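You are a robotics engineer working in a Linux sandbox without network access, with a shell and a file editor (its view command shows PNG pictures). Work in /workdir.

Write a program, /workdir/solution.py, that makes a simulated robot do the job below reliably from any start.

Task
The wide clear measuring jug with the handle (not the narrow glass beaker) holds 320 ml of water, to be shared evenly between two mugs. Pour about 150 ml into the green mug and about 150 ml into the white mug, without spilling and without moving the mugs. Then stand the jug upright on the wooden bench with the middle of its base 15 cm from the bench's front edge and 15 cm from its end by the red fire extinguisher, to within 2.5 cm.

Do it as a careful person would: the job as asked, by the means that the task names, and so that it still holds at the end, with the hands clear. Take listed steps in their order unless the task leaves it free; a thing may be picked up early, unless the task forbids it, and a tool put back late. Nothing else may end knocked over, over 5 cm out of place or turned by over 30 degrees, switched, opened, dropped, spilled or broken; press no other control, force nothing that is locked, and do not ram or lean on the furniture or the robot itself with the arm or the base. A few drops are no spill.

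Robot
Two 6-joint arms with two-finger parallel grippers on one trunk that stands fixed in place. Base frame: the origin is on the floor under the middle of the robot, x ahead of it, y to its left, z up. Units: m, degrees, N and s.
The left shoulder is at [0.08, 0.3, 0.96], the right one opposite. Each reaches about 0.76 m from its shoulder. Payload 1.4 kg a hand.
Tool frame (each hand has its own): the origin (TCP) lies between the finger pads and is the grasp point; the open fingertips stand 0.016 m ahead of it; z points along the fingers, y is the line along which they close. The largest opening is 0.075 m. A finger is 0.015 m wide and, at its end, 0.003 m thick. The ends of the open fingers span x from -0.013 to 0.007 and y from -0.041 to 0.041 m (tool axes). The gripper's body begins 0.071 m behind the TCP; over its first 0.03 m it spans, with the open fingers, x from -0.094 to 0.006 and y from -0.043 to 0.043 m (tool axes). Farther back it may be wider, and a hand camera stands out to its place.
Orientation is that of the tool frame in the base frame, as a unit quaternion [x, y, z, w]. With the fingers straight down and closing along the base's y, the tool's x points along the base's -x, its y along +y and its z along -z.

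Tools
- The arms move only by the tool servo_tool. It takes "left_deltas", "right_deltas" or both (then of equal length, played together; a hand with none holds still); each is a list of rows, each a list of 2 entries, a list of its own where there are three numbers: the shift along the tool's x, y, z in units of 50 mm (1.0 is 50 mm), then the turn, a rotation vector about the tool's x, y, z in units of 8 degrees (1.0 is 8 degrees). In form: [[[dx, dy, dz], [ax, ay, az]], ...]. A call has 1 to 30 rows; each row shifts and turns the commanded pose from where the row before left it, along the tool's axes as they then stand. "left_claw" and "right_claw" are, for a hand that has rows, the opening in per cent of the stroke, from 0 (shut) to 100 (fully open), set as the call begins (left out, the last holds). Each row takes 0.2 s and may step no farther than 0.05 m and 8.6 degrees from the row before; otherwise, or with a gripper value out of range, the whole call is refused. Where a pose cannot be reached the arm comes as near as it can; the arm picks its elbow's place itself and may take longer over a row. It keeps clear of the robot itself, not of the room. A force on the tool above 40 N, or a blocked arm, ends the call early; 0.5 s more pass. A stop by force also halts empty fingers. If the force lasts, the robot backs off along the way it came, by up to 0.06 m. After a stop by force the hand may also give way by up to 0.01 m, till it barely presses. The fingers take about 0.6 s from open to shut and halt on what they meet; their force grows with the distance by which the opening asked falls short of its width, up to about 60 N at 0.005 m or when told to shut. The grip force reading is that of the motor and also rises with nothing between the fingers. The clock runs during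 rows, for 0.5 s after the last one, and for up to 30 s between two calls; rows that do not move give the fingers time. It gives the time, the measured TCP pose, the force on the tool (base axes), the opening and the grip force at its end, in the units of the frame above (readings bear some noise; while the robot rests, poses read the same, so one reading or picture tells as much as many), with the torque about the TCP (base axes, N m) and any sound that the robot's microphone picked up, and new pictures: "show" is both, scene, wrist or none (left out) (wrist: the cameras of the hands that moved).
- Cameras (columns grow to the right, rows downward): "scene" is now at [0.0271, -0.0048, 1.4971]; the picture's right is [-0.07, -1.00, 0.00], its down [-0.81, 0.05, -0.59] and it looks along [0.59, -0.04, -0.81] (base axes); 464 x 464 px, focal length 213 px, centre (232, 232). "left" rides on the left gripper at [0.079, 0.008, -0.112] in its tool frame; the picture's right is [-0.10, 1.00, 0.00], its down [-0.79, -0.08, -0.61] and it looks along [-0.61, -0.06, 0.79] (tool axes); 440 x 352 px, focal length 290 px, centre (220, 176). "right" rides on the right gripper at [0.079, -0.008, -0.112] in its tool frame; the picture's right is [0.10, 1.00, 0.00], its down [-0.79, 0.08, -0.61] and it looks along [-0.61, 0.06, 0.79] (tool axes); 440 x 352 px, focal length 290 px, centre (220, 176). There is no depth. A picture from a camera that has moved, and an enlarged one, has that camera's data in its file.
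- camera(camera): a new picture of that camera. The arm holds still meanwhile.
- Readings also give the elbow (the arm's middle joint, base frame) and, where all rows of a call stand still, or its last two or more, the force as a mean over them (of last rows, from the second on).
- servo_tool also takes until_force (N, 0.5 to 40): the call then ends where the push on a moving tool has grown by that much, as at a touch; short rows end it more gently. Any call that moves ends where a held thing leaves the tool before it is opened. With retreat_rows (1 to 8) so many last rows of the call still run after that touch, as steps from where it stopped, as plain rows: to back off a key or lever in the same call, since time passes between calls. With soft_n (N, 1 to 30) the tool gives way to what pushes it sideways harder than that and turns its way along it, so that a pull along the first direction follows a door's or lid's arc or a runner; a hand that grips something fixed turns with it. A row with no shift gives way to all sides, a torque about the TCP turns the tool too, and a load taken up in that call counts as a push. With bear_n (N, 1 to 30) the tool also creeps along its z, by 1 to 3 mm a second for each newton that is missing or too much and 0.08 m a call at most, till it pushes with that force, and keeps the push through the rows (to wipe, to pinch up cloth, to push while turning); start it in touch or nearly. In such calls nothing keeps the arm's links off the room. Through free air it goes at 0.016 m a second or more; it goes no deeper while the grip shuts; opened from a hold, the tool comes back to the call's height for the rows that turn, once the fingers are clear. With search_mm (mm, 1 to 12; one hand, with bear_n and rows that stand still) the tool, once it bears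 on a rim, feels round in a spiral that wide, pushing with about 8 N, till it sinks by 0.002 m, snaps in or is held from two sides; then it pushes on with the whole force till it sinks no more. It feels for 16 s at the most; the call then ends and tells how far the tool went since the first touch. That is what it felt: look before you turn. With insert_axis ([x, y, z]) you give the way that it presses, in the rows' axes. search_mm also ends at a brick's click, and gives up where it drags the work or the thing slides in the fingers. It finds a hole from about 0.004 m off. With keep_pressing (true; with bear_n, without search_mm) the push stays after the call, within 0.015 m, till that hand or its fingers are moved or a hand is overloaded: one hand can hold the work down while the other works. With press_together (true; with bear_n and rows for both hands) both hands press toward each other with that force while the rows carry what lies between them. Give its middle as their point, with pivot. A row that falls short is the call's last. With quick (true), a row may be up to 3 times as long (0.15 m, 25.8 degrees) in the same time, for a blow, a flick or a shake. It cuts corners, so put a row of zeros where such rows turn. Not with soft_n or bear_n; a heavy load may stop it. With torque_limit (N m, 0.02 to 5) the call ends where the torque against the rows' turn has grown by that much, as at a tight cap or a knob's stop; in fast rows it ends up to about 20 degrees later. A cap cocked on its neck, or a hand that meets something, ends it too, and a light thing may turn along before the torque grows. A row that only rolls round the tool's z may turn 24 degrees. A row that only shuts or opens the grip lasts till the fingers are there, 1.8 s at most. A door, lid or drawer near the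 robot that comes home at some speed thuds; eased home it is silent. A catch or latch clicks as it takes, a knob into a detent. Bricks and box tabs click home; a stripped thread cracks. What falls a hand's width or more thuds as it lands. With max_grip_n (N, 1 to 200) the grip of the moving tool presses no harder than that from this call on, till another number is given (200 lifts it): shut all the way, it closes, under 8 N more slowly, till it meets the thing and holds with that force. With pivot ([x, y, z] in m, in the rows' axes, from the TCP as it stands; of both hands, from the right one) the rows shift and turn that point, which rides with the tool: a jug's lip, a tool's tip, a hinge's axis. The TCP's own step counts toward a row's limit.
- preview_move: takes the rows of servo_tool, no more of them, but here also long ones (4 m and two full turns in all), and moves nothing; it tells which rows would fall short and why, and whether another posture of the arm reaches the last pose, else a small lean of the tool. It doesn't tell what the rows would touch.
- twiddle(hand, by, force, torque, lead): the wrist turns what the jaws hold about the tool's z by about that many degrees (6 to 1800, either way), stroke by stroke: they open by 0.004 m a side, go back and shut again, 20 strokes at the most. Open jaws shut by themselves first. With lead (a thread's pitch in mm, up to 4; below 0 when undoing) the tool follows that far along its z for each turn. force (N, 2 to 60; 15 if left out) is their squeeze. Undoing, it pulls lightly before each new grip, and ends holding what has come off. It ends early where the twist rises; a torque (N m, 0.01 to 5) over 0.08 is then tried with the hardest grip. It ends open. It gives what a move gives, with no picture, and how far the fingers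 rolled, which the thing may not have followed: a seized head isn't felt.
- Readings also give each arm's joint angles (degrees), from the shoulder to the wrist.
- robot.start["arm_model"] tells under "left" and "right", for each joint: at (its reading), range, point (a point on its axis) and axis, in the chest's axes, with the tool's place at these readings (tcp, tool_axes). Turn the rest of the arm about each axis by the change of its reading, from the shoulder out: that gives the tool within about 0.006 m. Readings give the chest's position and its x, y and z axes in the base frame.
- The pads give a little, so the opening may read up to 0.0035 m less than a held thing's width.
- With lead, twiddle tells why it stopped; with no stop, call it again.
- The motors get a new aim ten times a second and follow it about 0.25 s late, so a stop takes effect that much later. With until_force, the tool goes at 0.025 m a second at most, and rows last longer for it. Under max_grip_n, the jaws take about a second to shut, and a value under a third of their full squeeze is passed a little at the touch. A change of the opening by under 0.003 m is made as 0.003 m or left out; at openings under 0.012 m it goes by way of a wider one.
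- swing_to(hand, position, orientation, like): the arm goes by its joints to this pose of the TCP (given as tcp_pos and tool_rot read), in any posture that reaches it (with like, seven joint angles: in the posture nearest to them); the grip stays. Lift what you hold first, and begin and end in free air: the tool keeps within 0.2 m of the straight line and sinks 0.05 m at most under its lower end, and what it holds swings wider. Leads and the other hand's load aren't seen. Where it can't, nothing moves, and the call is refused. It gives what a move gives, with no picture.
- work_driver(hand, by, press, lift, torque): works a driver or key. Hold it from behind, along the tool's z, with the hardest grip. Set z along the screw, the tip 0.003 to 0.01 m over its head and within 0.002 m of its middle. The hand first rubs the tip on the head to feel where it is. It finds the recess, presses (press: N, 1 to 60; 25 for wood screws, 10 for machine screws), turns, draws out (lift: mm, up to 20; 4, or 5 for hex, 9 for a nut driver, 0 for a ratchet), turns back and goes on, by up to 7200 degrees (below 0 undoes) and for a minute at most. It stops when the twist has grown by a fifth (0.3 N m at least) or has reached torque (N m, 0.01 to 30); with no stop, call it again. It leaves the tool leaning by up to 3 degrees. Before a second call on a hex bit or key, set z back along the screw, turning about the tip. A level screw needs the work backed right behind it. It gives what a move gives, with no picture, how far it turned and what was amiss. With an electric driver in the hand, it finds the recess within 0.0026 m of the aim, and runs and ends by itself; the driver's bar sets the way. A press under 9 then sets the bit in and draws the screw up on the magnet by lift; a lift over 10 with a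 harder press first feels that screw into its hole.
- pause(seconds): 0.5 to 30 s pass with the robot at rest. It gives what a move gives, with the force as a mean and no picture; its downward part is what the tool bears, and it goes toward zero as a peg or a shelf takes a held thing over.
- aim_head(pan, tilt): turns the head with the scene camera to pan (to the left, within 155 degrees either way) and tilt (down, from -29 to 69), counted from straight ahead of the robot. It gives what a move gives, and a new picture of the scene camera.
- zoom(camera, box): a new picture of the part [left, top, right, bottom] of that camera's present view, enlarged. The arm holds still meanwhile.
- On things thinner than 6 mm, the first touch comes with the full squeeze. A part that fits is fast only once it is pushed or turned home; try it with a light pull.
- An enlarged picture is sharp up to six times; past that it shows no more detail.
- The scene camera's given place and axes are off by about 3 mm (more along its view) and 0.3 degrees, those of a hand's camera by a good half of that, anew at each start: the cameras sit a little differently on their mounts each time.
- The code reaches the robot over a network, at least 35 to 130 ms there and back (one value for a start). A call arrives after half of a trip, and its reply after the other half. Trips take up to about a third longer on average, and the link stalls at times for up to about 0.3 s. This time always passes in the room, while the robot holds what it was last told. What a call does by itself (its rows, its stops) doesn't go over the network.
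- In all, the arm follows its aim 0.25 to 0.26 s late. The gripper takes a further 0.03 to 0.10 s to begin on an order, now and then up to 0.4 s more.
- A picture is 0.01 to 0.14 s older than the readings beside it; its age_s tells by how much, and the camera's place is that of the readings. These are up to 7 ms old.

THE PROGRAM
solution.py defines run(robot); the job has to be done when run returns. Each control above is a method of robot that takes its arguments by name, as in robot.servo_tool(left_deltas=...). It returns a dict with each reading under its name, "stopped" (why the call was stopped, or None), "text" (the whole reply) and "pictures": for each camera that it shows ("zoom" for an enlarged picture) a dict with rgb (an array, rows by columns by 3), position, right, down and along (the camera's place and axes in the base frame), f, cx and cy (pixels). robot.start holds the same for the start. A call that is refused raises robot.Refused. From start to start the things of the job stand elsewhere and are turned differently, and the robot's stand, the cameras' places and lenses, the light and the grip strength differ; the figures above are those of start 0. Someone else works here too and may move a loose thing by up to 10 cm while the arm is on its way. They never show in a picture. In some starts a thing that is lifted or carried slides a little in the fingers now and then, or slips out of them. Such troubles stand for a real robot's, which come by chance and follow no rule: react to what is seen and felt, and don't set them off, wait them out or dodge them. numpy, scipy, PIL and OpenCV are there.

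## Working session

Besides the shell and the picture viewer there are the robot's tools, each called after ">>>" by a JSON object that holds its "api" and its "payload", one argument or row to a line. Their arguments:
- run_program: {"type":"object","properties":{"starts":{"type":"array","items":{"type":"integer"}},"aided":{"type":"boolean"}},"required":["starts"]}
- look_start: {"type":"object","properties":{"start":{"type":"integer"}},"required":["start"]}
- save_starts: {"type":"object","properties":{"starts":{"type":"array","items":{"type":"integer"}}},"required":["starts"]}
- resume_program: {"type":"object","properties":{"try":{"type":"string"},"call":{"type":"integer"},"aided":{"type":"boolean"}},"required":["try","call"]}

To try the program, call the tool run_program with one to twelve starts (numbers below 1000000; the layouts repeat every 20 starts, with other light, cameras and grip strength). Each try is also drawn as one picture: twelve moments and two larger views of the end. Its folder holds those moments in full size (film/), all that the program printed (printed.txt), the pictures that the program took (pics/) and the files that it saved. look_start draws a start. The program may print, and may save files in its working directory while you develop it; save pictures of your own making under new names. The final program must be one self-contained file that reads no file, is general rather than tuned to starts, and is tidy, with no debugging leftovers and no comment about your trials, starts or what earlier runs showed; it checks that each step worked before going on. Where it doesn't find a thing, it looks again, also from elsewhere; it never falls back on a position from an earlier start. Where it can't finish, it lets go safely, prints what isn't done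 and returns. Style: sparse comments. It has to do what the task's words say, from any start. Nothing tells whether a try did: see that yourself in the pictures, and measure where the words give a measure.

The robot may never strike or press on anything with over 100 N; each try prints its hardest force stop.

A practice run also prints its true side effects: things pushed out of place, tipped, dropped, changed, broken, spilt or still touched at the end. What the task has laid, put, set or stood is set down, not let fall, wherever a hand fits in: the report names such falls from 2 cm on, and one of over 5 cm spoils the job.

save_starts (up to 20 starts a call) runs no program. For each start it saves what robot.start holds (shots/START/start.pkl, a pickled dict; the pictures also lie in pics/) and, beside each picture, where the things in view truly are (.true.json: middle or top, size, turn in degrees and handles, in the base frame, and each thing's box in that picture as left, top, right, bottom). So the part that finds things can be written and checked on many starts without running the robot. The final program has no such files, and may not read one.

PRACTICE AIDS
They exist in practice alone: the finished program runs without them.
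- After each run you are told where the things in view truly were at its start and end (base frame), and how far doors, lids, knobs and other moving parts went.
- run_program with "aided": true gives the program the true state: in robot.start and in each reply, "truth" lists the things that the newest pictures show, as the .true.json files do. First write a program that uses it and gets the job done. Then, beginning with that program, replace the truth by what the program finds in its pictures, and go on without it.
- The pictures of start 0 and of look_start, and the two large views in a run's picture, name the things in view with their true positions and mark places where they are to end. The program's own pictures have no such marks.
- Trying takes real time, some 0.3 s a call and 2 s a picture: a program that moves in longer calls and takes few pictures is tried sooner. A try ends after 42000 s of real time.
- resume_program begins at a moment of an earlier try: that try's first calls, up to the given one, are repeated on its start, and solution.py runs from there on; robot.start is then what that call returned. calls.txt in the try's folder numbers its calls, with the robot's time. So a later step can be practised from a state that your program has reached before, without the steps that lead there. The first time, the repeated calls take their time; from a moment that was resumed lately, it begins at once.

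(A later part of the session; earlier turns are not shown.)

View /workdir/m1.png

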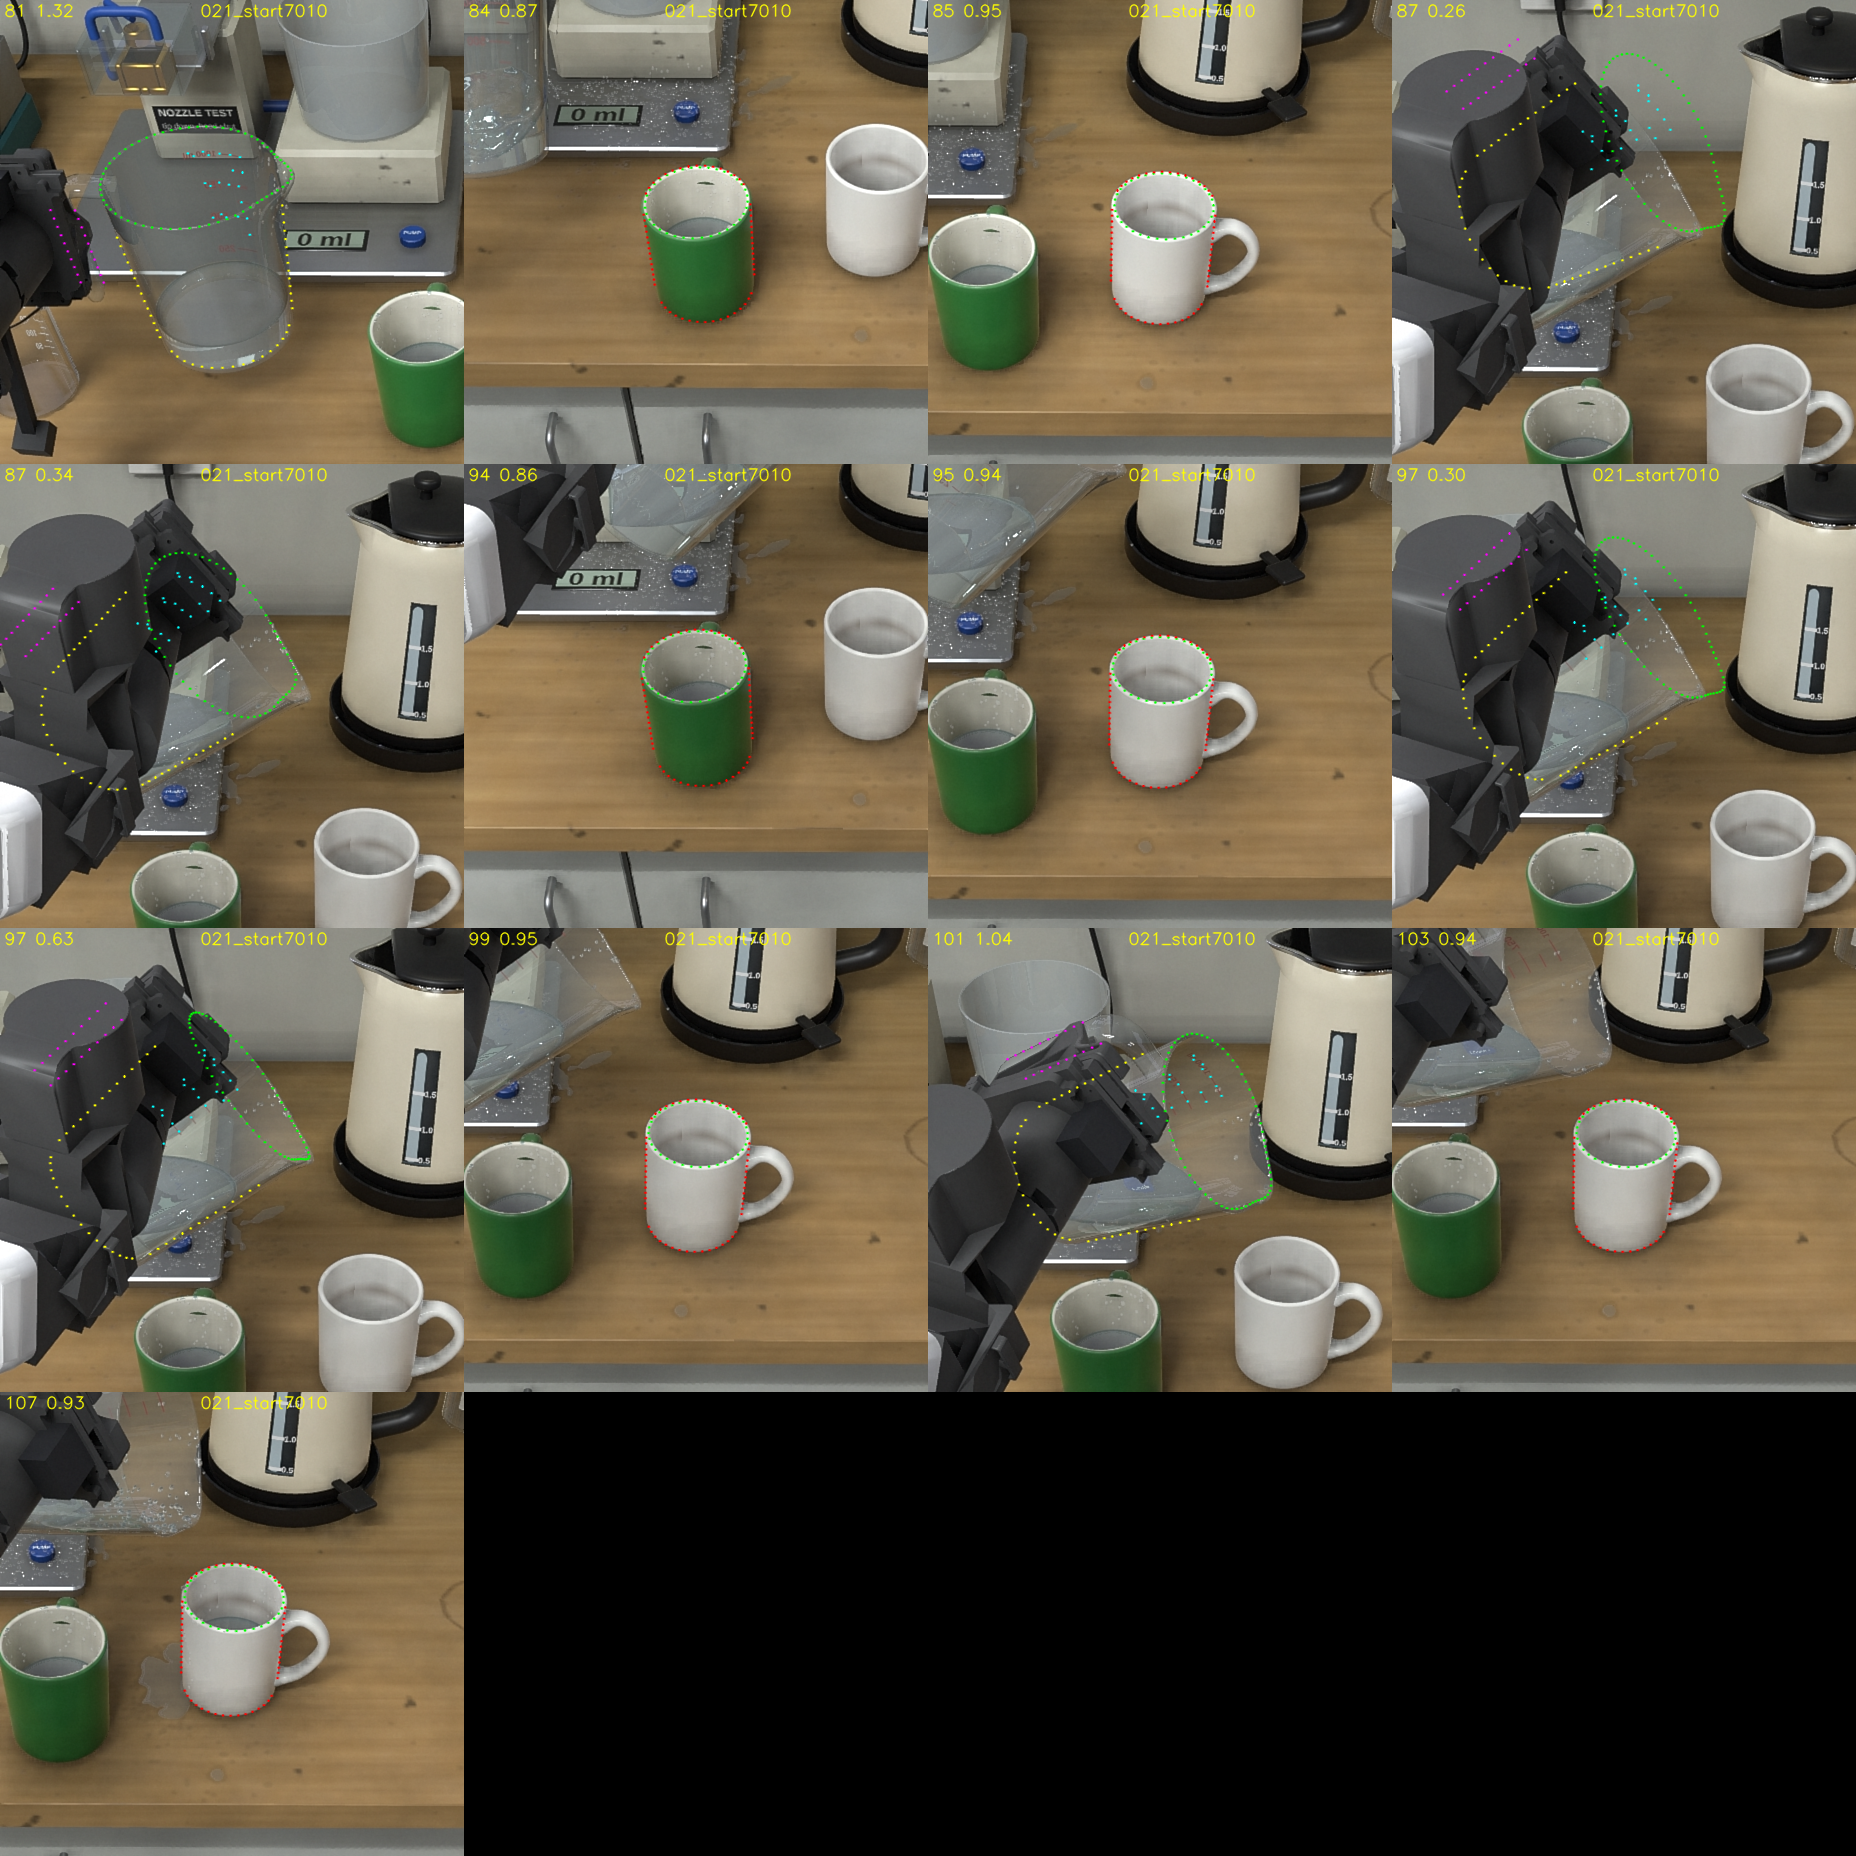

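```bash
cd /workdir && ls && cat build.sh && wc -l src/*.py && cat src/b_do.py
```

```text
build.sh
dev
kin.py
m.png
m1.png
m2.png
mont.py
pics
runs
shots
show.py
solution.py
src
start0
cd /workdir; cat src/a_see.py src/b_do.py > solution.py; [ "$1" = dev ] && cat dev/harness.py >> solution.py; python3 -c "import ast;ast.parse(open('solution.py').read())"
  322 src/a_see.py
  505 src/b_do.py
  827 total


# ---- Arms

ROW_TIME = 0.2
# The arms are soft: under a load the command has to lead the tool by a shift and a turn.
LEAD_PER_KG = np.array([0.014, -0.007, 0.12, -5, -20, 0])
JUG_KG = 0.2


def tool(azimuth, pitch):
    """Fingers pointing that way and that far down, closing on a level line."""
    return rot("z", azimuth) @ rot("y", pitch + 90)


def eased(rows):
    return (1 - np.cos(np.pi * np.arange(1, rows + 1) / rows)) / 2


def apart(a, b):
    return np.linalg.norm((a - b)[:2])


def offset(start, end):
    return np.r_[end[0] - start[0], rotvec(end[1] @ start[1].T)]


def moved(pose, by):
    return pose[0] + by[:3], turn(by[3:]) @ pose[1]


def between(start, end, rows, pivot=ZERO):
    """Tool poses that take the pivot along a straight line."""
    start, end = ((p + R @ pivot, R) for p, R in (start, end))
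    path = [moved(start, offset(start, end) * t) for t in eased(rows)]
    return [(p - R @ pivot, R) for p, R in path]


class Arm:
    def __init__(self, robot, side, park):
        self.robot, self.side, self.park = robot, side, park
        self.read(robot.start)
        self.note_empty()

    def read(self, reply):
        self.p = np.array(reply[self.side + "_tcp_pos"], float)
        self.R = Rotation.from_quat(reply[self.side + "_tool_rot"]).as_matrix()
        self.pose, self.width = (self.p, self.R), reply[self.side + "_width"]

    def note_empty(self):
        self.hold, self.command, self.lead = None, self.pose, np.zeros(6)

    def play(self, poses, claw=None, **options):
        """One pose to a row; over the first rows the command takes up the lead that is wanted."""
        lead, (p, R), rows = offset(self.pose, self.command), self.command, []
        for pose, t in itertools.zip_longest(poses, eased(min(len(poses), 8)), fillvalue=1):
            next_p, next_R = moved(pose, lead + (self.lead - lead) * t)
            rows.append([(R.T @ (next_p - p) / 0.05).tolist(), (rotvec(R.T @ next_R) / 8).tolist()])
            p, R = next_p, next_R
        options[self.side + "_deltas"] = rows
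        if claw is not None:
            options[self.side + "_claw"] = claw
        reply = self.robot.servo_tool(**options)
        self.read(reply)
        stopped = reply["stopped"]
        if self.hold and self.width < 0.0012:
            self.note_empty()
            raise Trouble("the jug slipped out of the %s hand" % self.side)
        if stopped:
            # A stop takes the lead away, and the load pulls the arm down by most of it.
            self.command = moved(self.pose, 0.7 * self.lead)
            if not (self.hold and "blocked" in stopped and apart(self.p, poses[-1][0]) < 0.025):
                raise Trouble(stopped)
        elif any("out of reach" in key for key in reply):
            self.command = moved(self.pose, self.lead)
            raise Trouble("a place was out of the %s hand's reach" % self.side)
        else:
            self.command, self.lead = (p, R), offset(self.pose, (p, R))

    def move(self, p, R, speed=0.2, spin=40, pivot=ZERO, **options):
        length = max(np.linalg.norm(p - self.p), np.linalg.norm(p - self.p + (R - self.R) @ pivot))
        seconds = 1.6 * max(length / speed, np.linalg.norm(rotvec(R @ self.R.T)) / spin)
        self.play(between(self.pose, (p, R), min(int(seconds / ROW_TIME) + 2, 30), pivot), **options)

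    def reach(self, p, R, speed=0.2, **options):
        """Moves, and makes up for what the arm fell short by."""
        for _ in range(3):
            self.move(p, R, speed, **options)
            if np.linalg.norm(self.p - p) < 0.002:
                break

    def grip(self, opening, **options):
        self.play([self.pose] * 7, claw=opening, **options)

    def bear(self, kg, rise=0.0):
        """Takes up that much of the jug's weight, or gives it over to what else holds the jug."""
        self.lead = kg * LEAD_PER_KG
        self.play(between(self.pose, (self.p + rise * UP, self.R), 8 + int(rise / 0.007)))

    def let_go(self):
        """Opens the fingers and draws them back: off the handle, or up from the rim."""
        if self.hold:
            self.bear(0)
        self.hold = None
        self.grip(45)
        away = -self.R[:, 2] if self.side == "left" else 0.4 * UP - 0.75 * self.R[:, 2]
        self.move(self.p + 0.08 * away, self.R, 0.06)

    def withdraw(self):
        self.move(*self.park, speed=0.25)
        self.note_empty()

    def jug(self):
        """Where the held jug is by the readings and the last sight of it."""
        return self.p + self.R @ self.hold[0], self.R @ self.hold[1]

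    def note_jug(self, origin, R):
        self.hold = self.R.T @ (origin - self.p), self.R.T @ R

    def pose_for(self, point, place, R):
        """The tool's pose that brings a point of the held jug to a place, with the jug turned so."""
        turned = R @ self.hold[1].T
        return place - R @ point - turned @ self.hold[0], turned

    def carry(self, point, place, R, speed=0.08, spin=16):
        self.move(*self.pose_for(point, place, R), speed, spin, self.hold[0] + self.hold[1] @ point)


# ---- The job

FILL, SHARE = 320, 150
BENCH_GUESS = 0.86
LEFT_SHOULDER = np.array([0.06, 0.3, 0.96])
HEAD_POSES = (0, 48), (-12, 42), (12, 52)
HANDLE_GRIP = np.array([0.002, 0.0955, 0.089])
RIM_GRIP = np.array([0.006, -0.057, 0.125]), rot("x", 3.7) @ tool(0, 38)
LEFT_AT_TILT = np.array([[400, 320, 245, 170, 131, 85, 47, 23, 12, 3],
                         [52.7, 58, 63, 68.3, 71.3, 75, 78.5, 81.2, 83, 85.5]])


def tilt_leaving(ml):
    return np.interp(-ml, -LEFT_AT_TILT[0], LEFT_AT_TILT[1])


class Job:
    def __init__(self, robot):
        self.robot = robot
        self.left = Arm(robot, "left", (np.array([0.36, 0.36, 1.04]), tool(5, 20)))
        self.right = Arm(robot, "right", (np.array([0.28, -0.58, 1.05]), tool(-50, 30)))
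        self.bench, self.mugs, self.stand, self.goal = BENCH_GUESS, {}, None, None
        self.water, self.due, self.placed = {"green": 0, "white": 0}, ["green", "white"], False
        self.head_poses, self.troubles = itertools.cycle(HEAD_POSES), 0

    # Looking

    def turn_head(self):
        pan, tilt = next(self.head_poses)
        self.head = View(self.robot.aim_head(pan=pan, tilt=tilt)["pictures"]["scene"])

    def search(self, finder, what):
        """Looks for something, and again with the head turned."""
        for _ in HEAD_POSES:
            found = finder()
            if found is not None:
                return found
            self.turn_head()
        raise Trouble(what + " was not found")

    def look(self, point, half_width):
        """An enlarged picture that takes in so much to each side of a point."""
        size = len(self.head.rgb)
        depth = (point - self.head.position) @ self.head.axes[2]
        half = int(np.clip(self.head.f * half_width / depth, size / 12 + 1, size / 2))
        u, v = (int(c) for c in np.clip(self.head.project(point), half, size - half))
        box = [u - half, v - half, u + half, v + half]
        return View(self.robot.zoom(camera="scene", box=box)["pictures"]["zoom"])

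    def overview(self):
        return self.look(np.array([0.6, 0.0, self.bench]), 0.56)

    def find_mug(self, colour):
        """Notes where the mug stands, and gives the picture of it."""
        def guesses():
            if colour in self.mugs:
                yield self.mugs[colour]
            yield from self.overview().likely_places(mug_lines, self.bench, colour)

        def finder():
            for guess in guesses():
                view = self.look(guess + 0.06 * UP, 0.14)
                place, _, score = view.fit(mug_lines, guess, np.eye(3), 0.01, 0.01)
                if score > 0.5 and view.mug_colour(colour, place[None])[0] > 0.4:
                    self.mugs[colour] = place
                    return view

        return self.search(finder, "the %s mug" % colour)

    def find_jug(self):
        """Notes where the jug stands, and gives how far that is from where it was."""
        def guesses():
            if self.stand:
                yield *self.stand, 8
            yaw = yaw_of(self.stand[1]) if self.stand else 0
            for place in self.overview().likely_places(jug_lines, self.bench):
                yield place, rot("z", yaw), 25

        def finder():
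            for place, R, swing in guesses():
                view = self.look(place + 0.07 * UP, 0.15)
                origin, R, score = view.fit(jug_lines, place, R, [0.01, 0.01, 0.003], [0.3, 0.3, swing])
                if score > 1.0:
                    return origin, rot("z", yaw_of(R))

        before, self.stand = self.stand, self.search(finder, "the standing jug")
        return apart(before[0], self.stand[0]) if before else 0

    def find_goal(self):
        def finder():
            rough = self.overview().rough_corner(self.bench)
            if rough is not None:
                return self.look(rough + [0.12, 0.12, 0], 0.26).bench_edges(rough)

        front, end = self.search(finder, "the bench's corner")
        xy = np.linalg.solve([[1, -front[0]], [-end[0], 1]], [front[1] + 0.15, end[1] + 0.15])
        self.goal = np.r_[xy, self.bench]

    def survey(self):
        self.left.withdraw()
        self.right.withdraw()
        self.turn_head()
        for colour in self.due:
            self.find_mug(colour)
        self.bench = np.mean([mug[2] for mug in self.mugs.values()])
        self.find_jug()
        self.find_goal()

    def sight(self, arm, shift=0.008, swing=2.5):
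        """Corrects the held jug's pose by a picture; tells whether the jug was made out."""
        origin, R = arm.jug()
        view = self.look(origin + R @ [0, -0.02, 0.09], 0.15)
        near = view.fit(jug_lines, origin, R, shift, swing, 0.01)
        if near[2] < 0.9:
            far = view.fit(jug_lines, origin, R, 0.02, 8)
            near = far if far[2] > max(near[2] + 0.15, 0.6) else near
        if near[2] > 0.45:
            arm.note_jug(*near[:2])
        return near[2] > 0.45

    def insist(self, arm):
        self.search(lambda: self.sight(arm, 0.012, 3.5) or None, "the jug in the hand")

    def hand_error(self, arm, origin, R, point, error):
        """The motion from the tool's read pose to its true one, by its camera's sight of the jug."""
        view = View(self.robot.camera(camera=arm.side)["pictures"][arm.side])
        back = turn(-error[3:])
        guess = arm.p + back @ (origin - arm.p - error[:3]), back @ R
        seen, seen_R, score = view.fit(jug_lines, *guess, 0.012, [3, 3, 2], 0.008)
        if score < 0.45:
            return error
        # A round jug shows how it leans, but hardly how it is turned.
        lean = np.degrees(np.cross(seen_R[:, 2], R[:, 2]))
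        return np.r_[origin + R @ point + turn(lean) @ (arm.p - seen - seen_R @ point) - arm.p, lean]

    # Taking the jug

    def take_by_handle(self):
        arm, error = self.left, np.zeros(6)

        def go(back, up, pitch, speed, opening=40):
            origin, R = self.stand
            pose = origin + R @ (HANDLE_GRIP + [-back, 0, up]), R @ tool(0, pitch)
            arm.reach(*moved(pose, -error), speed, claw=opening)

        for back, up, pitch in ((0.12, 0.04, 30), (0.08, 0.005, 10), (0.045, 0.0, 10)):
            go(back, up, pitch, 0.12)
            if self.find_jug() > 0.01:
                arm.move(arm.p - 0.05 * arm.R[:, 2], arm.R, 0.1)
                return
            if back > 0.06:
                error = self.hand_error(arm, *self.stand, HANDLE_GRIP, error)
        # Once the tips are past the bar, the hand narrows to keep clear of what stands beside it.
        go(0.018, 0, 10, 0.05)
        go(0, 0, 10, 0.03, 24)
        arm.grip(0)
        if not 0.007 < arm.width < 0.014:
            raise Trouble("the jug's handle was missed")
        arm.note_jug(*self.stand)
        arm.bear(JUG_KG + (FILL - sum(self.water.values())) / 1000, 0.055)
        self.insist(arm)

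    def take_by_rim(self, origin, R, azimuth):
        """Pinches the wall on the right of a hand that points along the azimuth."""
        arm, error, side = self.right, np.zeros(6), rot("z", azimuth)
        middle = RIM_GRIP[0] * UP

        def go(back, up, speed):
            place = origin + R @ middle + side @ (RIM_GRIP[0] - middle + [-back, 0, up])
            arm.reach(*moved((place, side @ RIM_GRIP[1]), -error), speed, claw=80)

        for back in (0.12, 0.085):
            go(back, 0.06, 0.15)
            error = self.hand_error(arm, origin, R, middle, error)
        go(0.024, 0.06, 0.1)
        go(0, 0, 0.05)
        arm.grip(0, max_grip_n=35)
        if not 0.003 < arm.width < 0.0105 + 0.001 * self.troubles:
            raise Trouble("the jug's rim was missed")
        arm.note_jug(origin, R)

    def hand_over(self):
        left, right, R = self.left, self.right, rot("z", -30)
        if left.jug()[0][0] > 0.5:
            self.raise_jug()
            left.carry(ZERO, np.array([0.50, 0.02, self.bench + 0.14]), R, 0.1, 25)
        for _ in range(2):
            left.carry(ZERO, np.array([0.38, 0.0, self.bench + 0.1]), R, 0.1, 25)
            self.insist(left)
        right.move(np.array([0.30, -0.28, 1.14]), tool(10, 38), 0.25, claw=80)
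        self.take_by_rim(*left.jug(), 30)
        right.bear(JUG_KG)
        left.let_go()
        left.withdraw()

    def take_from_bench(self):
        """With the right hand, clear of spout and handle."""
        arm, (origin, R) = self.right, self.stand
        azimuth = max((0, 15, -15, 30, -30, 45), key=lambda a: min(abs(np.sin(np.radians(a - yaw_of(R)))), 0.7))
        arm.move(np.r_[0.36, origin[1] - 0.1, self.bench + 0.24], tool(azimuth, 38), 0.25, claw=80)
        self.take_by_rim(origin, R, azimuth)
        arm.bear(JUG_KG, 0.025)

    # Pouring

    def raise_jug(self):
        """Lifts the jug in the left hand clear of the mugs, wherever they stand."""
        origin, R = self.left.jug()
        rise = self.bench + MUG_HEIGHT + 0.03 - np.min((origin + JUG_SKIN @ R.T)[:, 2])
        if rise > 0.005:
            self.left.carry(ZERO, origin + rise * UP, R)

    def lip_place(self, colour, R, gap):
        """The lowest place of the lip over a mug that keeps the jug clear of mugs and bench."""
        mug, skin = self.mugs[colour], (JUG_SKIN - LIP) @ R.T
        behind, height = np.cross(UP, R[:, 0]), 0.02
        throw = np.interp(tilt_of(R), [74, 82], [0.014, 0.018])
        for _ in range(2):
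            lip = mug + behind * (throw + 0.2 * min(height, 0.055)) - 0.005 * R[:, 0]
            room = np.full(len(skin), 0.015 - MUG_HEIGHT)
            for other in self.mugs.values():
                out = np.linalg.norm((lip + skin - other)[:, :2], axis=1)
                room = np.maximum(room, np.interp(out, [0.046, 0.085, 0.11], [0, -0.027, -0.095]))
            height = np.max(room - skin[:, 2]) + gap
        return lip + (MUG_HEIGHT + height) * UP

    def pouring_pose(self, colour, tilt, gap):
        x, y = (self.mugs[colour] - LEFT_SHOULDER)[:2]
        yaw = np.clip(np.degrees(np.arctan2(y, x)) + 12, -30, -5)
        # Leaning the handle toward the robot brings a far mug within reach.
        lean = np.interp(np.hypot(x, y), [0.69, 0.76], [0, 15])
        R = rot("z", yaw) @ rot("x", tilt) @ rot("z", lean)
        return LIP, self.lip_place(colour, R, gap), R

    def tip(self, colour, remainder):
        """Dips the lip to the mug, pours down to the remainder and rises again.

        It is all one call, since a loaded arm may sag where a call ends."""
        arm = self.left
        tilts = tilt_leaving(remainder + SHARE * (1 - np.sin(np.linspace(0, np.pi / 2, 16))))
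        flow = [arm.pose_for(*self.pouring_pose(colour, tilt, 0.012)) for tilt in tilts]
        after = arm.pose_for(*self.pouring_pose(colour, tilts[-1] - 12, 0.04))
        arm.play(between(arm.pose, flow[0], 8) + flow[1:] + flow[-1:] + between(flow[-1], after, 6))

    def pour(self):
        """Pours a little short, reads the level in the mug and tops it up."""
        arm, colour = self.left, self.due[0]
        content = FILL - sum(self.water.values())
        self.raise_jug()
        for name in self.mugs:
            self.find_mug(name)
        mug = self.mugs[colour]
        # The fuller the jug, the more room it is given to sag and to slop.
        for short, gap in np.array([[18, 0.052], [10, 0.045]]) * content / FILL + [3, 0.01]:
            arm.carry(*self.pouring_pose(colour, tilt_leaving(content) - short, gap))
            self.insist(arm)
            self.find_mug(colour)
            if apart(mug, self.mugs[colour]) > 0.01:
                return
        margin = 12 if len(self.due) > 1 else -7
        lead, remainder = arm.lead, content + self.water[colour] - SHARE + margin
        # Tipped as far a second time, the jug still gives this much more.
        for afterflow in (5 + 0.095 * remainder) * np.array([1, 0.4, 0]):
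            arm.lead = lead
            self.tip(colour, remainder)
            self.robot.pause(seconds=3.0)
            ml = self.find_mug(colour).water_in(self.mugs[colour])
            # A line below about 110 ml is hidden by the mug's near wall.
            self.water[colour] = ml or max(self.water[colour] + 35, 110)
            if self.water[colour] > SHARE - 10:
                break
            if apart(mug, self.mugs[colour]) > 0.01:
                return
            remainder -= SHARE + 1 - self.water[colour] - afterflow
        self.due.remove(colour)

    # Setting down

    def put_down(self, arm, place):
        R = rot("z", yaw_of(arm.jug()[1]))
        for way in ([-0.03, 0, 0.06], [0, 0, 0.025]):
            arm.carry(ZERO, place + way, R, 0.12, 25)
            self.sight(arm, 0.012, 3)
        for _ in range(5):
            gap = arm.jug()[0][2] - self.bench
            if gap < 0.003:
                break
            arm.carry(ZERO, place + max(gap - 0.012, -0.003) * UP, R, 0.04)
        self.stand = place, R
        arm.let_go()
        arm.withdraw()

    def deliver(self):
        """Takes the jug in the right hand past the mugs and stands it at its place."""
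        arm, height = self.right, self.bench + 0.125
        self.insist(arm)
        origin, R = arm.jug()
        if abs(origin[1] - self.goal[1]) > 0.04:
            x, yaw = min(origin[0], 0.55), yaw_of(R)
            arm.carry(ZERO, np.r_[x, origin[1], height], rot("z", yaw))
            azimuth = np.degrees(np.arctan2(arm.R[1, 2], arm.R[0, 2]))
            arm.carry(ZERO, np.r_[x + 0.02, self.goal[1], height], rot("z", yaw - azimuth), 0.15, 30)
        self.put_down(arm, self.goal)

    def put_back(self):
        """Stands the jug in the left hand where it was taken from."""
        place, R = self.stand
        self.raise_jug()
        self.left.carry(ZERO, place + 0.14 * UP, R)
        self.put_down(self.left, place)

    # The whole

    def step(self):
        """Does what comes next from the state that things are in."""
        if self.goal is None:
            self.survey()
        elif self.right.hold:
            self.deliver()
        elif self.left.hold and self.due:
            self.pour()
        elif self.left.hold:
            self.hand_over()
        else:
            self.find_jug()
            if self.due or self.stand[0][1] > 0.05:
                self.take_by_handle()
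            elif apart(self.stand[0], self.goal) > 0.014 + 0.002 * self.troubles:
                self.take_from_bench()
            else:
                self.placed = True

    def recover(self):
        """Takes a tipped jug up and back from the brink, and free hands away."""
        left, right = self.left, self.right
        if left.hold and tilt_of(left.jug()[1]) > 20:
            origin, R = left.jug()
            left.carry(LIP, origin + R @ LIP + 0.06 * UP, R @ rot("x", -15))
        for arm, free in ((right, not right.hold), (left, right.hold or not left.hold)):
            if free and apart(arm.p, arm.park[0]) > 0.02:
                arm.let_go()
                arm.withdraw()

    def attempt(self, action, *args):
        try:
            action(*args)
            return True
        except (Trouble, self.robot.Refused) as trouble:
            print("Trouble:", trouble)
            self.troubles += 1
            return False

    def do(self):
        for _ in range(24):
            if self.placed or self.troubles > 5:
                break
            if not self.attempt(self.step):
                self.attempt(self.recover)
        for _ in range(3):
            if self.right.hold:
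                self.attempt(self.put_down, self.right, self.goal)
            elif self.left.hold:
                self.attempt(self.put_back)
        self.report()

    def report(self):
        for colour, ml in self.water.items():
            done = colour not in self.due and abs(ml - SHARE) < 20
            print("%s: the %s mug holds about %d ml." % ("Done" if done else "Not done", colour, ml))
        if self.placed:
            print("Done: the jug stands %.0f mm from its place." % (1000 * apart(self.stand[0], self.goal)))
        else:
            print("Not done: the jug was not seen standing at its place.")


def run(robot):
    Job(robot).do()
```

```bash
cd /workdir && cat src/a_see.py
```

```text
"""Share the jug's water between two mugs, then stand the jug near the bench's corner.

The left hand pours, holding the jug by its handle. The corner is beyond its reach, so the
right hand then takes the jug over by the rim. Units: m, degrees, ml.
"""
import itertools

import cv2
import numpy as np
from scipy.spatial.transform import Rotation

UP = np.array([0.0, 0.0, 1.0])
ZERO = np.zeros(3)


class Trouble(Exception):
    """A step that could not be done."""


def rot(axis, degrees):
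    return Rotation.from_euler(axis, degrees, degrees=True).as_matrix()


def turn(vector):
    return Rotation.from_rotvec(vector, degrees=True).as_matrix()


def rotvec(R):
    return Rotation.from_matrix(R).as_rotvec(degrees=True)


def tilt_of(R):
    return np.degrees(np.arccos(np.clip(R[2, 2], -1, 1)))


def yaw_of(R):
    return np.degrees(np.arctan2(R[1, 0], R[0, 0]))


def ring(radius, angle, z):
    """Points round the z axis; angle 0 is -y and 90 is +x."""
    radius, angle, z = np.broadcast_arrays(radius, np.radians(angle), z)
    return np.stack([radius * np.sin(angle), -radius * np.cos(angle), z], -1)


# ---- Shapes. Origins lie in the middle of the base; the jug's spout is at -y, its handle at +y.

JUG_HEIGHT = 0.1436
JUG_MIDDLE = np.array([0, 0, 0.1])
LIP = np.array([0, -0.07, 0.1445])
MUG_HEIGHT, MUG_RADIUS, MUG_BORE, MUG_FLOOR = 0.095, 0.039, 0.035, 0.005
MUG_ML_PER_M = np.pi * MUG_BORE ** 2 * 1e6


def jug_wall(angle, z, offset=0.0):
    spout = np.exp(-(((angle + 180) % 360 - 180) / 17.4) ** 2)
    flare = 0.0111 * np.clip((z - 0.11) / (JUG_HEIGHT - 0.11), 0, 1)
    return ring(0.0501 + 0.069 * z + spout * flare + offset, angle, z)


def jug_scale():
    """Points on the red ticks and figures."""
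    points = []
    for i, z in enumerate((0.1214, 0.1084, 0.0953, 0.0813, 0.0673, 0.0521)):
        points += [(a, z) for a in np.arange(68.6, 78 if i % 2 else 85, 2.66)]
        if i % 2 == 0:
            figures = np.arange(89.3, 101 if i else 111, 3.55)
            points += [(a, z + dz) for a in figures for dz in (-0.0014, 0.0014)]
    return jug_wall(*np.array(points).T, -0.0008)


JUG_RIM = jug_wall(np.r_[-180:-30:6, -30:30:4, 30:180:6], JUG_HEIGHT, -0.0015)
JUG_SCALE = jug_scale()
JUG_SKIN = jug_wall(*np.meshgrid(np.r_[-180:180:10], np.linspace(0, JUG_HEIGHT, 15))).reshape(-1, 3)


def facing(eye, radius):
    """The angle that faces each eye, and how far from it a cylinder's outline lies."""
    x, y = eye[:, :1], eye[:, 1:2]
    half = np.arccos(np.clip(radius / np.hypot(x, y), -1, 1))
    return np.degrees(np.arctan2(x, -y)), np.degrees(half)


def jug_lines(eye):
    """What an eye sees of the jug: (kind of evidence, points, weight)."""
    face, half = facing(eye, 0.0501 + 0.069 * eye[:, 2:])
    z, bar = np.linspace(0.012, 0.11, 14), np.linspace(0.045, 0.112, 10)
    width = 0.005 + 0.0069 * np.minimum(abs((eye[:, 1:2] - 0.095) / eye[:, :1]), 1)
    lines = [("bright", JUG_RIM, 1.2), ("red", JUG_SCALE, 1.0),
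             ("edge", ring(0.0477, face + np.linspace(-70, 70, 16), 0.0037), 0.2)]
    for side in (-1, 1):
        lines.append(("edge", jug_wall(face + side * half, z), 0.25))
        lines.append(("dark", ring(0.0919 + 0.03 * bar + side * width, 180, bar), 0.15))
    return lines


def mug_lines(eye):
    face, half = facing(eye, MUG_RADIUS)
    z, arc = np.linspace(0.012, 0.088, 14), np.linspace(-70, 70, 16)
    return [("bright", ring(0.0373, np.r_[0:360:10], 0.0934), 0.5),
            ("step", ring(MUG_RADIUS, face + half, z), 0.4),
            ("step", ring(MUG_RADIUS, face - half, z), 0.4),
            ("step", ring(0.0374, face + arc, 0.0016), 0.4),
            ("step", ring(0.0383, face + 180 + arc, 0.0941), 0.4)]


# ---- Pictures

DIRECTIONS = 12
BLURS = (7, 3.5, 1.6, 0.5)


def blur(image, sigma):
    return cv2.GaussianBlur(image, (0, 0), sigma)


def in_noise_units(values):
    return values / (1.48 * np.median(abs(values)) + 1e-3)


def line_filters():
    y, x = np.mgrid[-11:12, -11:12]
    for a in np.arange(DIRECTIONS) * np.pi / DIRECTIONS:
        across = (x * np.cos(a) + y * np.sin(a)) / 1.1
        along = (y * np.cos(a) - x * np.sin(a)) / 4
        bell = np.exp(-(across ** 2 + along ** 2) / 2)
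        ridge, step = (1 - across ** 2) * bell, across * bell
        ridge -= bell * ridge.sum() / bell.sum()
        yield np.float32(ridge / np.linalg.norm(ridge)), np.float32(step / np.linalg.norm(step))


RIDGE_FILTERS, STEP_FILTERS = zip(*line_filters())


class View:
    """A picture with its camera, and the fitting of shapes to it."""

    def __init__(self, picture):
        self.rgb = np.float32(picture["rgb"])
        self.position = np.array(picture["position"], float)
        self.axes = np.array([picture[k] for k in ("right", "down", "along")], float)
        self.f, self.centre = picture["f"], np.array([picture["cx"], picture["cy"]], float)
        self.cues, self.levels = None, {}

    def project(self, points):
        q = (points - self.position) @ self.axes.T
        return self.centre + self.f * q[..., :2] / q[..., 2:]

    def sample(self, image, points):
        uv = np.float32(self.project(points) - 0.5)
        return cv2.remap(np.float32(image), uv[..., 0], uv[..., 1], cv2.INTER_LINEAR)

    def colour(self, name):
        r, g, b = blur(self.rgb, 0.8).transpose(2, 0, 1)
        wood = (r > 1.4 * b) & (r > 1.05 * g) & (g > 1.08 * b)
        if name == "wood":
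            return wood
        if name == "green":
            return (g > 1.2 * r) & (g > 1.2 * b)
        high, low = np.max([r, g, b], 0), np.min([r, g, b], 0)
        return (low > 0.68 * high) & (low > 1.1 * np.median(g[wood] if wood.any() else g))

    def find_cues(self):
        """Per direction, how much each pixel looks like a line; faint lines count as strong ones."""
        def directed(image, filters):
            return in_noise_units(np.stack([cv2.filter2D(image, -1, k) for k in filters]))

        r, g, b = self.rgb.transpose(2, 0, 1)
        grey, red = (r + g + b) / 3, r - 2 * g + b
        ridge, step = directed(grey, RIDGE_FILTERS), directed(grey, STEP_FILTERS) ** 2
        power = ridge ** 2 + step
        busy = blur(power.mean(0), 2.5)
        line = ridge ** 2 / (ridge ** 2 + 6 + 0.7 * busy)
        step += 0.3 * (directed(red, STEP_FILTERS) ** 2 + directed(r - b, STEP_FILTERS) ** 2)
        red = blur(red, 0.8) + 128 - cv2.medianBlur(np.uint8(np.clip(red + 128, 0, 255)), 15)
        red = np.maximum(in_noise_units(red), 0) ** 2
        return {"bright": line * (ridge > 0), "dark": line * (ridge < 0), "red": [red / (red + 20)],
                "edge": power / (power + 8 + 1.5 * busy),
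                "step": step / (step + 10 + 4 * blur(step.mean(0), 2.5))}

    def evidence(self, kind, level):
        if (kind, level) not in self.levels:
            self.cues = self.cues or self.find_cues()
            s = BLURS[level]
            maps = [np.pad(blur(m, s) - blur(m, 2.5 * s + 4), 2) for m in self.cues[kind]]
            self.levels[kind, level] = np.float32(np.vstack(maps) * np.sqrt(1 + s * s / 2))
        return self.levels[kind, level]

    def score(self, shape, origins, turns, level):
        """How well the picture bears out the shape at each of many poses."""
        height, width = self.rgb.shape[:2]
        A = np.float32(self.axes @ turns).transpose(0, 2, 1)
        shift = np.float32((origins - self.position) @ self.axes.T)[:, None]
        total = 0
        for kind, points, weight in shape(np.einsum("nji,nj->ni", turns, self.position - origins)):
            q = np.float32(points) @ A + shift
            u, v = (self.centre[i] + 1.5 + self.f * q[..., i] / q[..., 2] for i in (0, 1))
            normal = np.arctan2(-np.gradient(u, axis=1), np.gradient(v, axis=1))
            layer = 0 if kind == "red" else np.round(normal * DIRECTIONS / np.pi) % DIRECTIONS
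            u, v = np.clip(u, 0, width + 3), np.clip(v, 0, height + 3) + layer * (height + 4)
            values = cv2.remap(self.evidence(kind, level), np.float32(u), np.float32(v), cv2.INTER_LINEAR)
            total = total + weight * values.mean(1)
        return total

    def fit(self, shape, origin, R, shift, swing, trust=0.004):
        """The best pose near a guess that may be off by shift and swing: origin, turn, score."""
        rng = np.random.default_rng(0)
        spread = np.r_[shift * np.ones(3), swing * np.ones(3)]

        def poses(x):
            turns = turn(x[:, 3:] * spread[3:]) @ R
            return origin + (R - turns) @ JUG_MIDDLE + x[:, :3] * spread[:3], turns

        def pixels(x):
            origins, turns = poses(x)
            probes = np.r_[JUG_RIM[::22], [ZERO]]
            return self.project(origins[:, None] + probes @ turns.transpose(0, 2, 1)).reshape(len(x), -1)

        def merit(x, level):
            return self.score(shape, *poses(x), level) - trust * (x * x).sum(1)

        seeds = np.r_[[np.zeros(6)], rng.normal(size=(12000, 6))]
        seeds = seeds[np.argsort(-merit(seeds, 0))[:400]]
        spots, unused = pixels(seeds), np.ones(len(seeds), bool)
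        J = (pixels(0.1 * np.eye(6)) - pixels(-0.1 * np.eye(6))) / 0.2
        starts = [np.zeros(6)]
        while unused.any() and len(starts) < 10:
            i = np.argmax(unused)
            unused &= abs(spots - spots[i]).max(1) > 18
            starts.append(seeds[i])

        def climb(mean, reach, levels):
            cover = np.linalg.inv(J @ J.T / reach ** 2 + 2 * np.eye(6))
            for level in levels:
                x = np.r_[[mean], rng.multivariate_normal(mean, cover, 200)]
                step = x[np.argsort(-merit(x, level))[:20]] - mean
                mean, cover = mean + step.mean(0), 0.4 * cover + 0.6 * step.T @ step / 20
            return mean

        tops = np.array([climb(x, 9, [1] * 4 + [2] * 4 + [3] * 4) for x in starts])
        best = tops[np.argmax(merit(tops, 3))]
        tops = np.array([best] + [climb(best, 4, [2] * 2 + [3] * 9) for _ in range(3)])
        origins, turns = poses(tops[[np.argmax(merit(tops, 3))]])
        return origins[0], turns[0], self.score(shape, origins, turns, 3)[0]

    def mug_colour(self, name, origins):
        """The share of each place's wall that has the colour, less that of its surroundings."""
        face, half = facing(self.position - origins, MUG_RADIUS)
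        angle, z = (v.ravel() for v in np.meshgrid(np.linspace(-50, 50, 5), (0.02, 0.045, 0.07)))
        mask, origins = self.colour(name), origins[:, None]
        wall = self.sample(mask, origins + ring(MUG_RADIUS, face + angle, z)).mean(1)
        beside = self.sample(mask, origins + ring(0.056, face + half * np.where(angle > 0, 1, -1), z))
        return wall - beside.mean(1)

    def likely_places(self, shape, height, colour=None):
        """The best few places on the bench for an upright thing."""
        x, y = np.mgrid[0.42:0.82:0.004, -0.5:0.6:0.004].reshape(2, -1)
        places = np.c_[x, y, np.full(len(x), height)]
        merit = self.score(shape, places, np.tile(np.eye(3), (len(x), 1, 1)), 2)
        if colour:
            merit += self.mug_colour(colour, places)
        for _ in range(4):
            best = places[np.argmax(merit)]
            merit[np.linalg.norm(places - best, axis=1) < 0.035] = -np.inf
            yield best

    def water_in(self, mug):
        """Millilitres by the bluish line on the mug's far wall; None where none shows."""
        eye = self.position - mug
        z = np.arange(0.076, 0.02, -0.00025)
        points = ring(MUG_BORE, facing(eye[None], MUG_BORE)[0] + np.linspace(135, 225, 61), z[:, None])
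        at_rim = points + (eye - points) * (MUG_HEIGHT - points[..., 2:]) / (eye[2] - points[..., 2:])
        seen = np.hypot(at_rim[..., 0], at_rim[..., 1]) < MUG_BORE - 0.002
        r, g, b = np.log(self.sample(self.rgb, mug + points) + 1).transpose(2, 0, 1)
        cue = 1.5 * (g + b - 2 * r) - g
        cue = cv2.blur(cue, (1, 4))
        rise = np.where(seen[8:], cue[8:] - cue[:-8], np.nan)
        rows = np.isfinite(rise).sum(1) >= 12
        if not rows.any():
            return None
        strength = np.nanpercentile(rise[rows], 35, axis=1)
        if strength.max() < 0.15:
            return None
        return (z[4:-4][rows][np.argmax(strength)] - MUG_FLOOR) * MUG_ML_PER_M

    def top_down(self, image, xs, ys, height):
        x, y = np.meshgrid(xs, ys, indexing="ij")
        return self.sample(image, np.stack([x, y, np.full_like(x, height)], -1))

    def rough_corner(self, height):
        """The near right corner of the largest stretch of wood."""
        xs, ys = np.arange(0.3, 0.85, 0.004), np.arange(-0.8, 0.5, 0.004)
        wood = np.uint8(self.top_down(self.colour("wood"), xs, ys, height) > 0.5)
        wood = cv2.morphologyEx(wood, cv2.MORPH_OPEN, np.ones((3, 3)))
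        count, labels, stats, _ = cv2.connectedComponentsWithStats(wood)
        if count < 2:
            return None
        wood = labels == 1 + np.argmax(stats[1:, cv2.CC_STAT_AREA])
        front = np.argmax(wood.sum(1) > 0.6 * wood.sum(1).max())
        return np.array([xs[front], np.median(ys[np.argmax(wood[front:front + 25], 1)]), height])

    def bench_edges(self, rough):
        """The front edge as x(y) and the right end as y(x), each a line; None where unclear."""
        def line(across, along, rise):
            found = across[np.argmax(rise, 0)]
            keep = abs(found - np.median(found)) < 0.012
            for _ in range(3):
                if keep.mean() < 0.5:
                    return None
                fitted = np.polyfit(along[keep], found[keep], 1)
                keep = abs(found - np.polyval(fitted, along)) < 0.003
            return fitted

        wood, near = np.float32(self.colour("wood")), np.arange(-0.05, 0.07, 0.001)
        xs, ys = rough[0] + near, rough[1] + np.arange(0.05, 0.3, 0.002)
        light = cv2.blur(self.top_down(self.rgb.mean(2), xs, ys, rough[2]), (9, 1))
        inside = self.top_down(wood, xs, ys, rough[2])
        front = line(xs[2:-2], ys, (light[4:] - light[:-4]) * inside[:-4] * inside[4:])
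        xs, ys = rough[0] + np.arange(0.04, 0.24, 0.002), rough[1] + near
        inside = cv2.blur(self.top_down(wood, xs, ys, rough[2]).T, (1, 9))
        end = line(ys[4:-4], xs, inside[8:] - inside[:-8])
        return None if front is None or end is None else (front, end)
```

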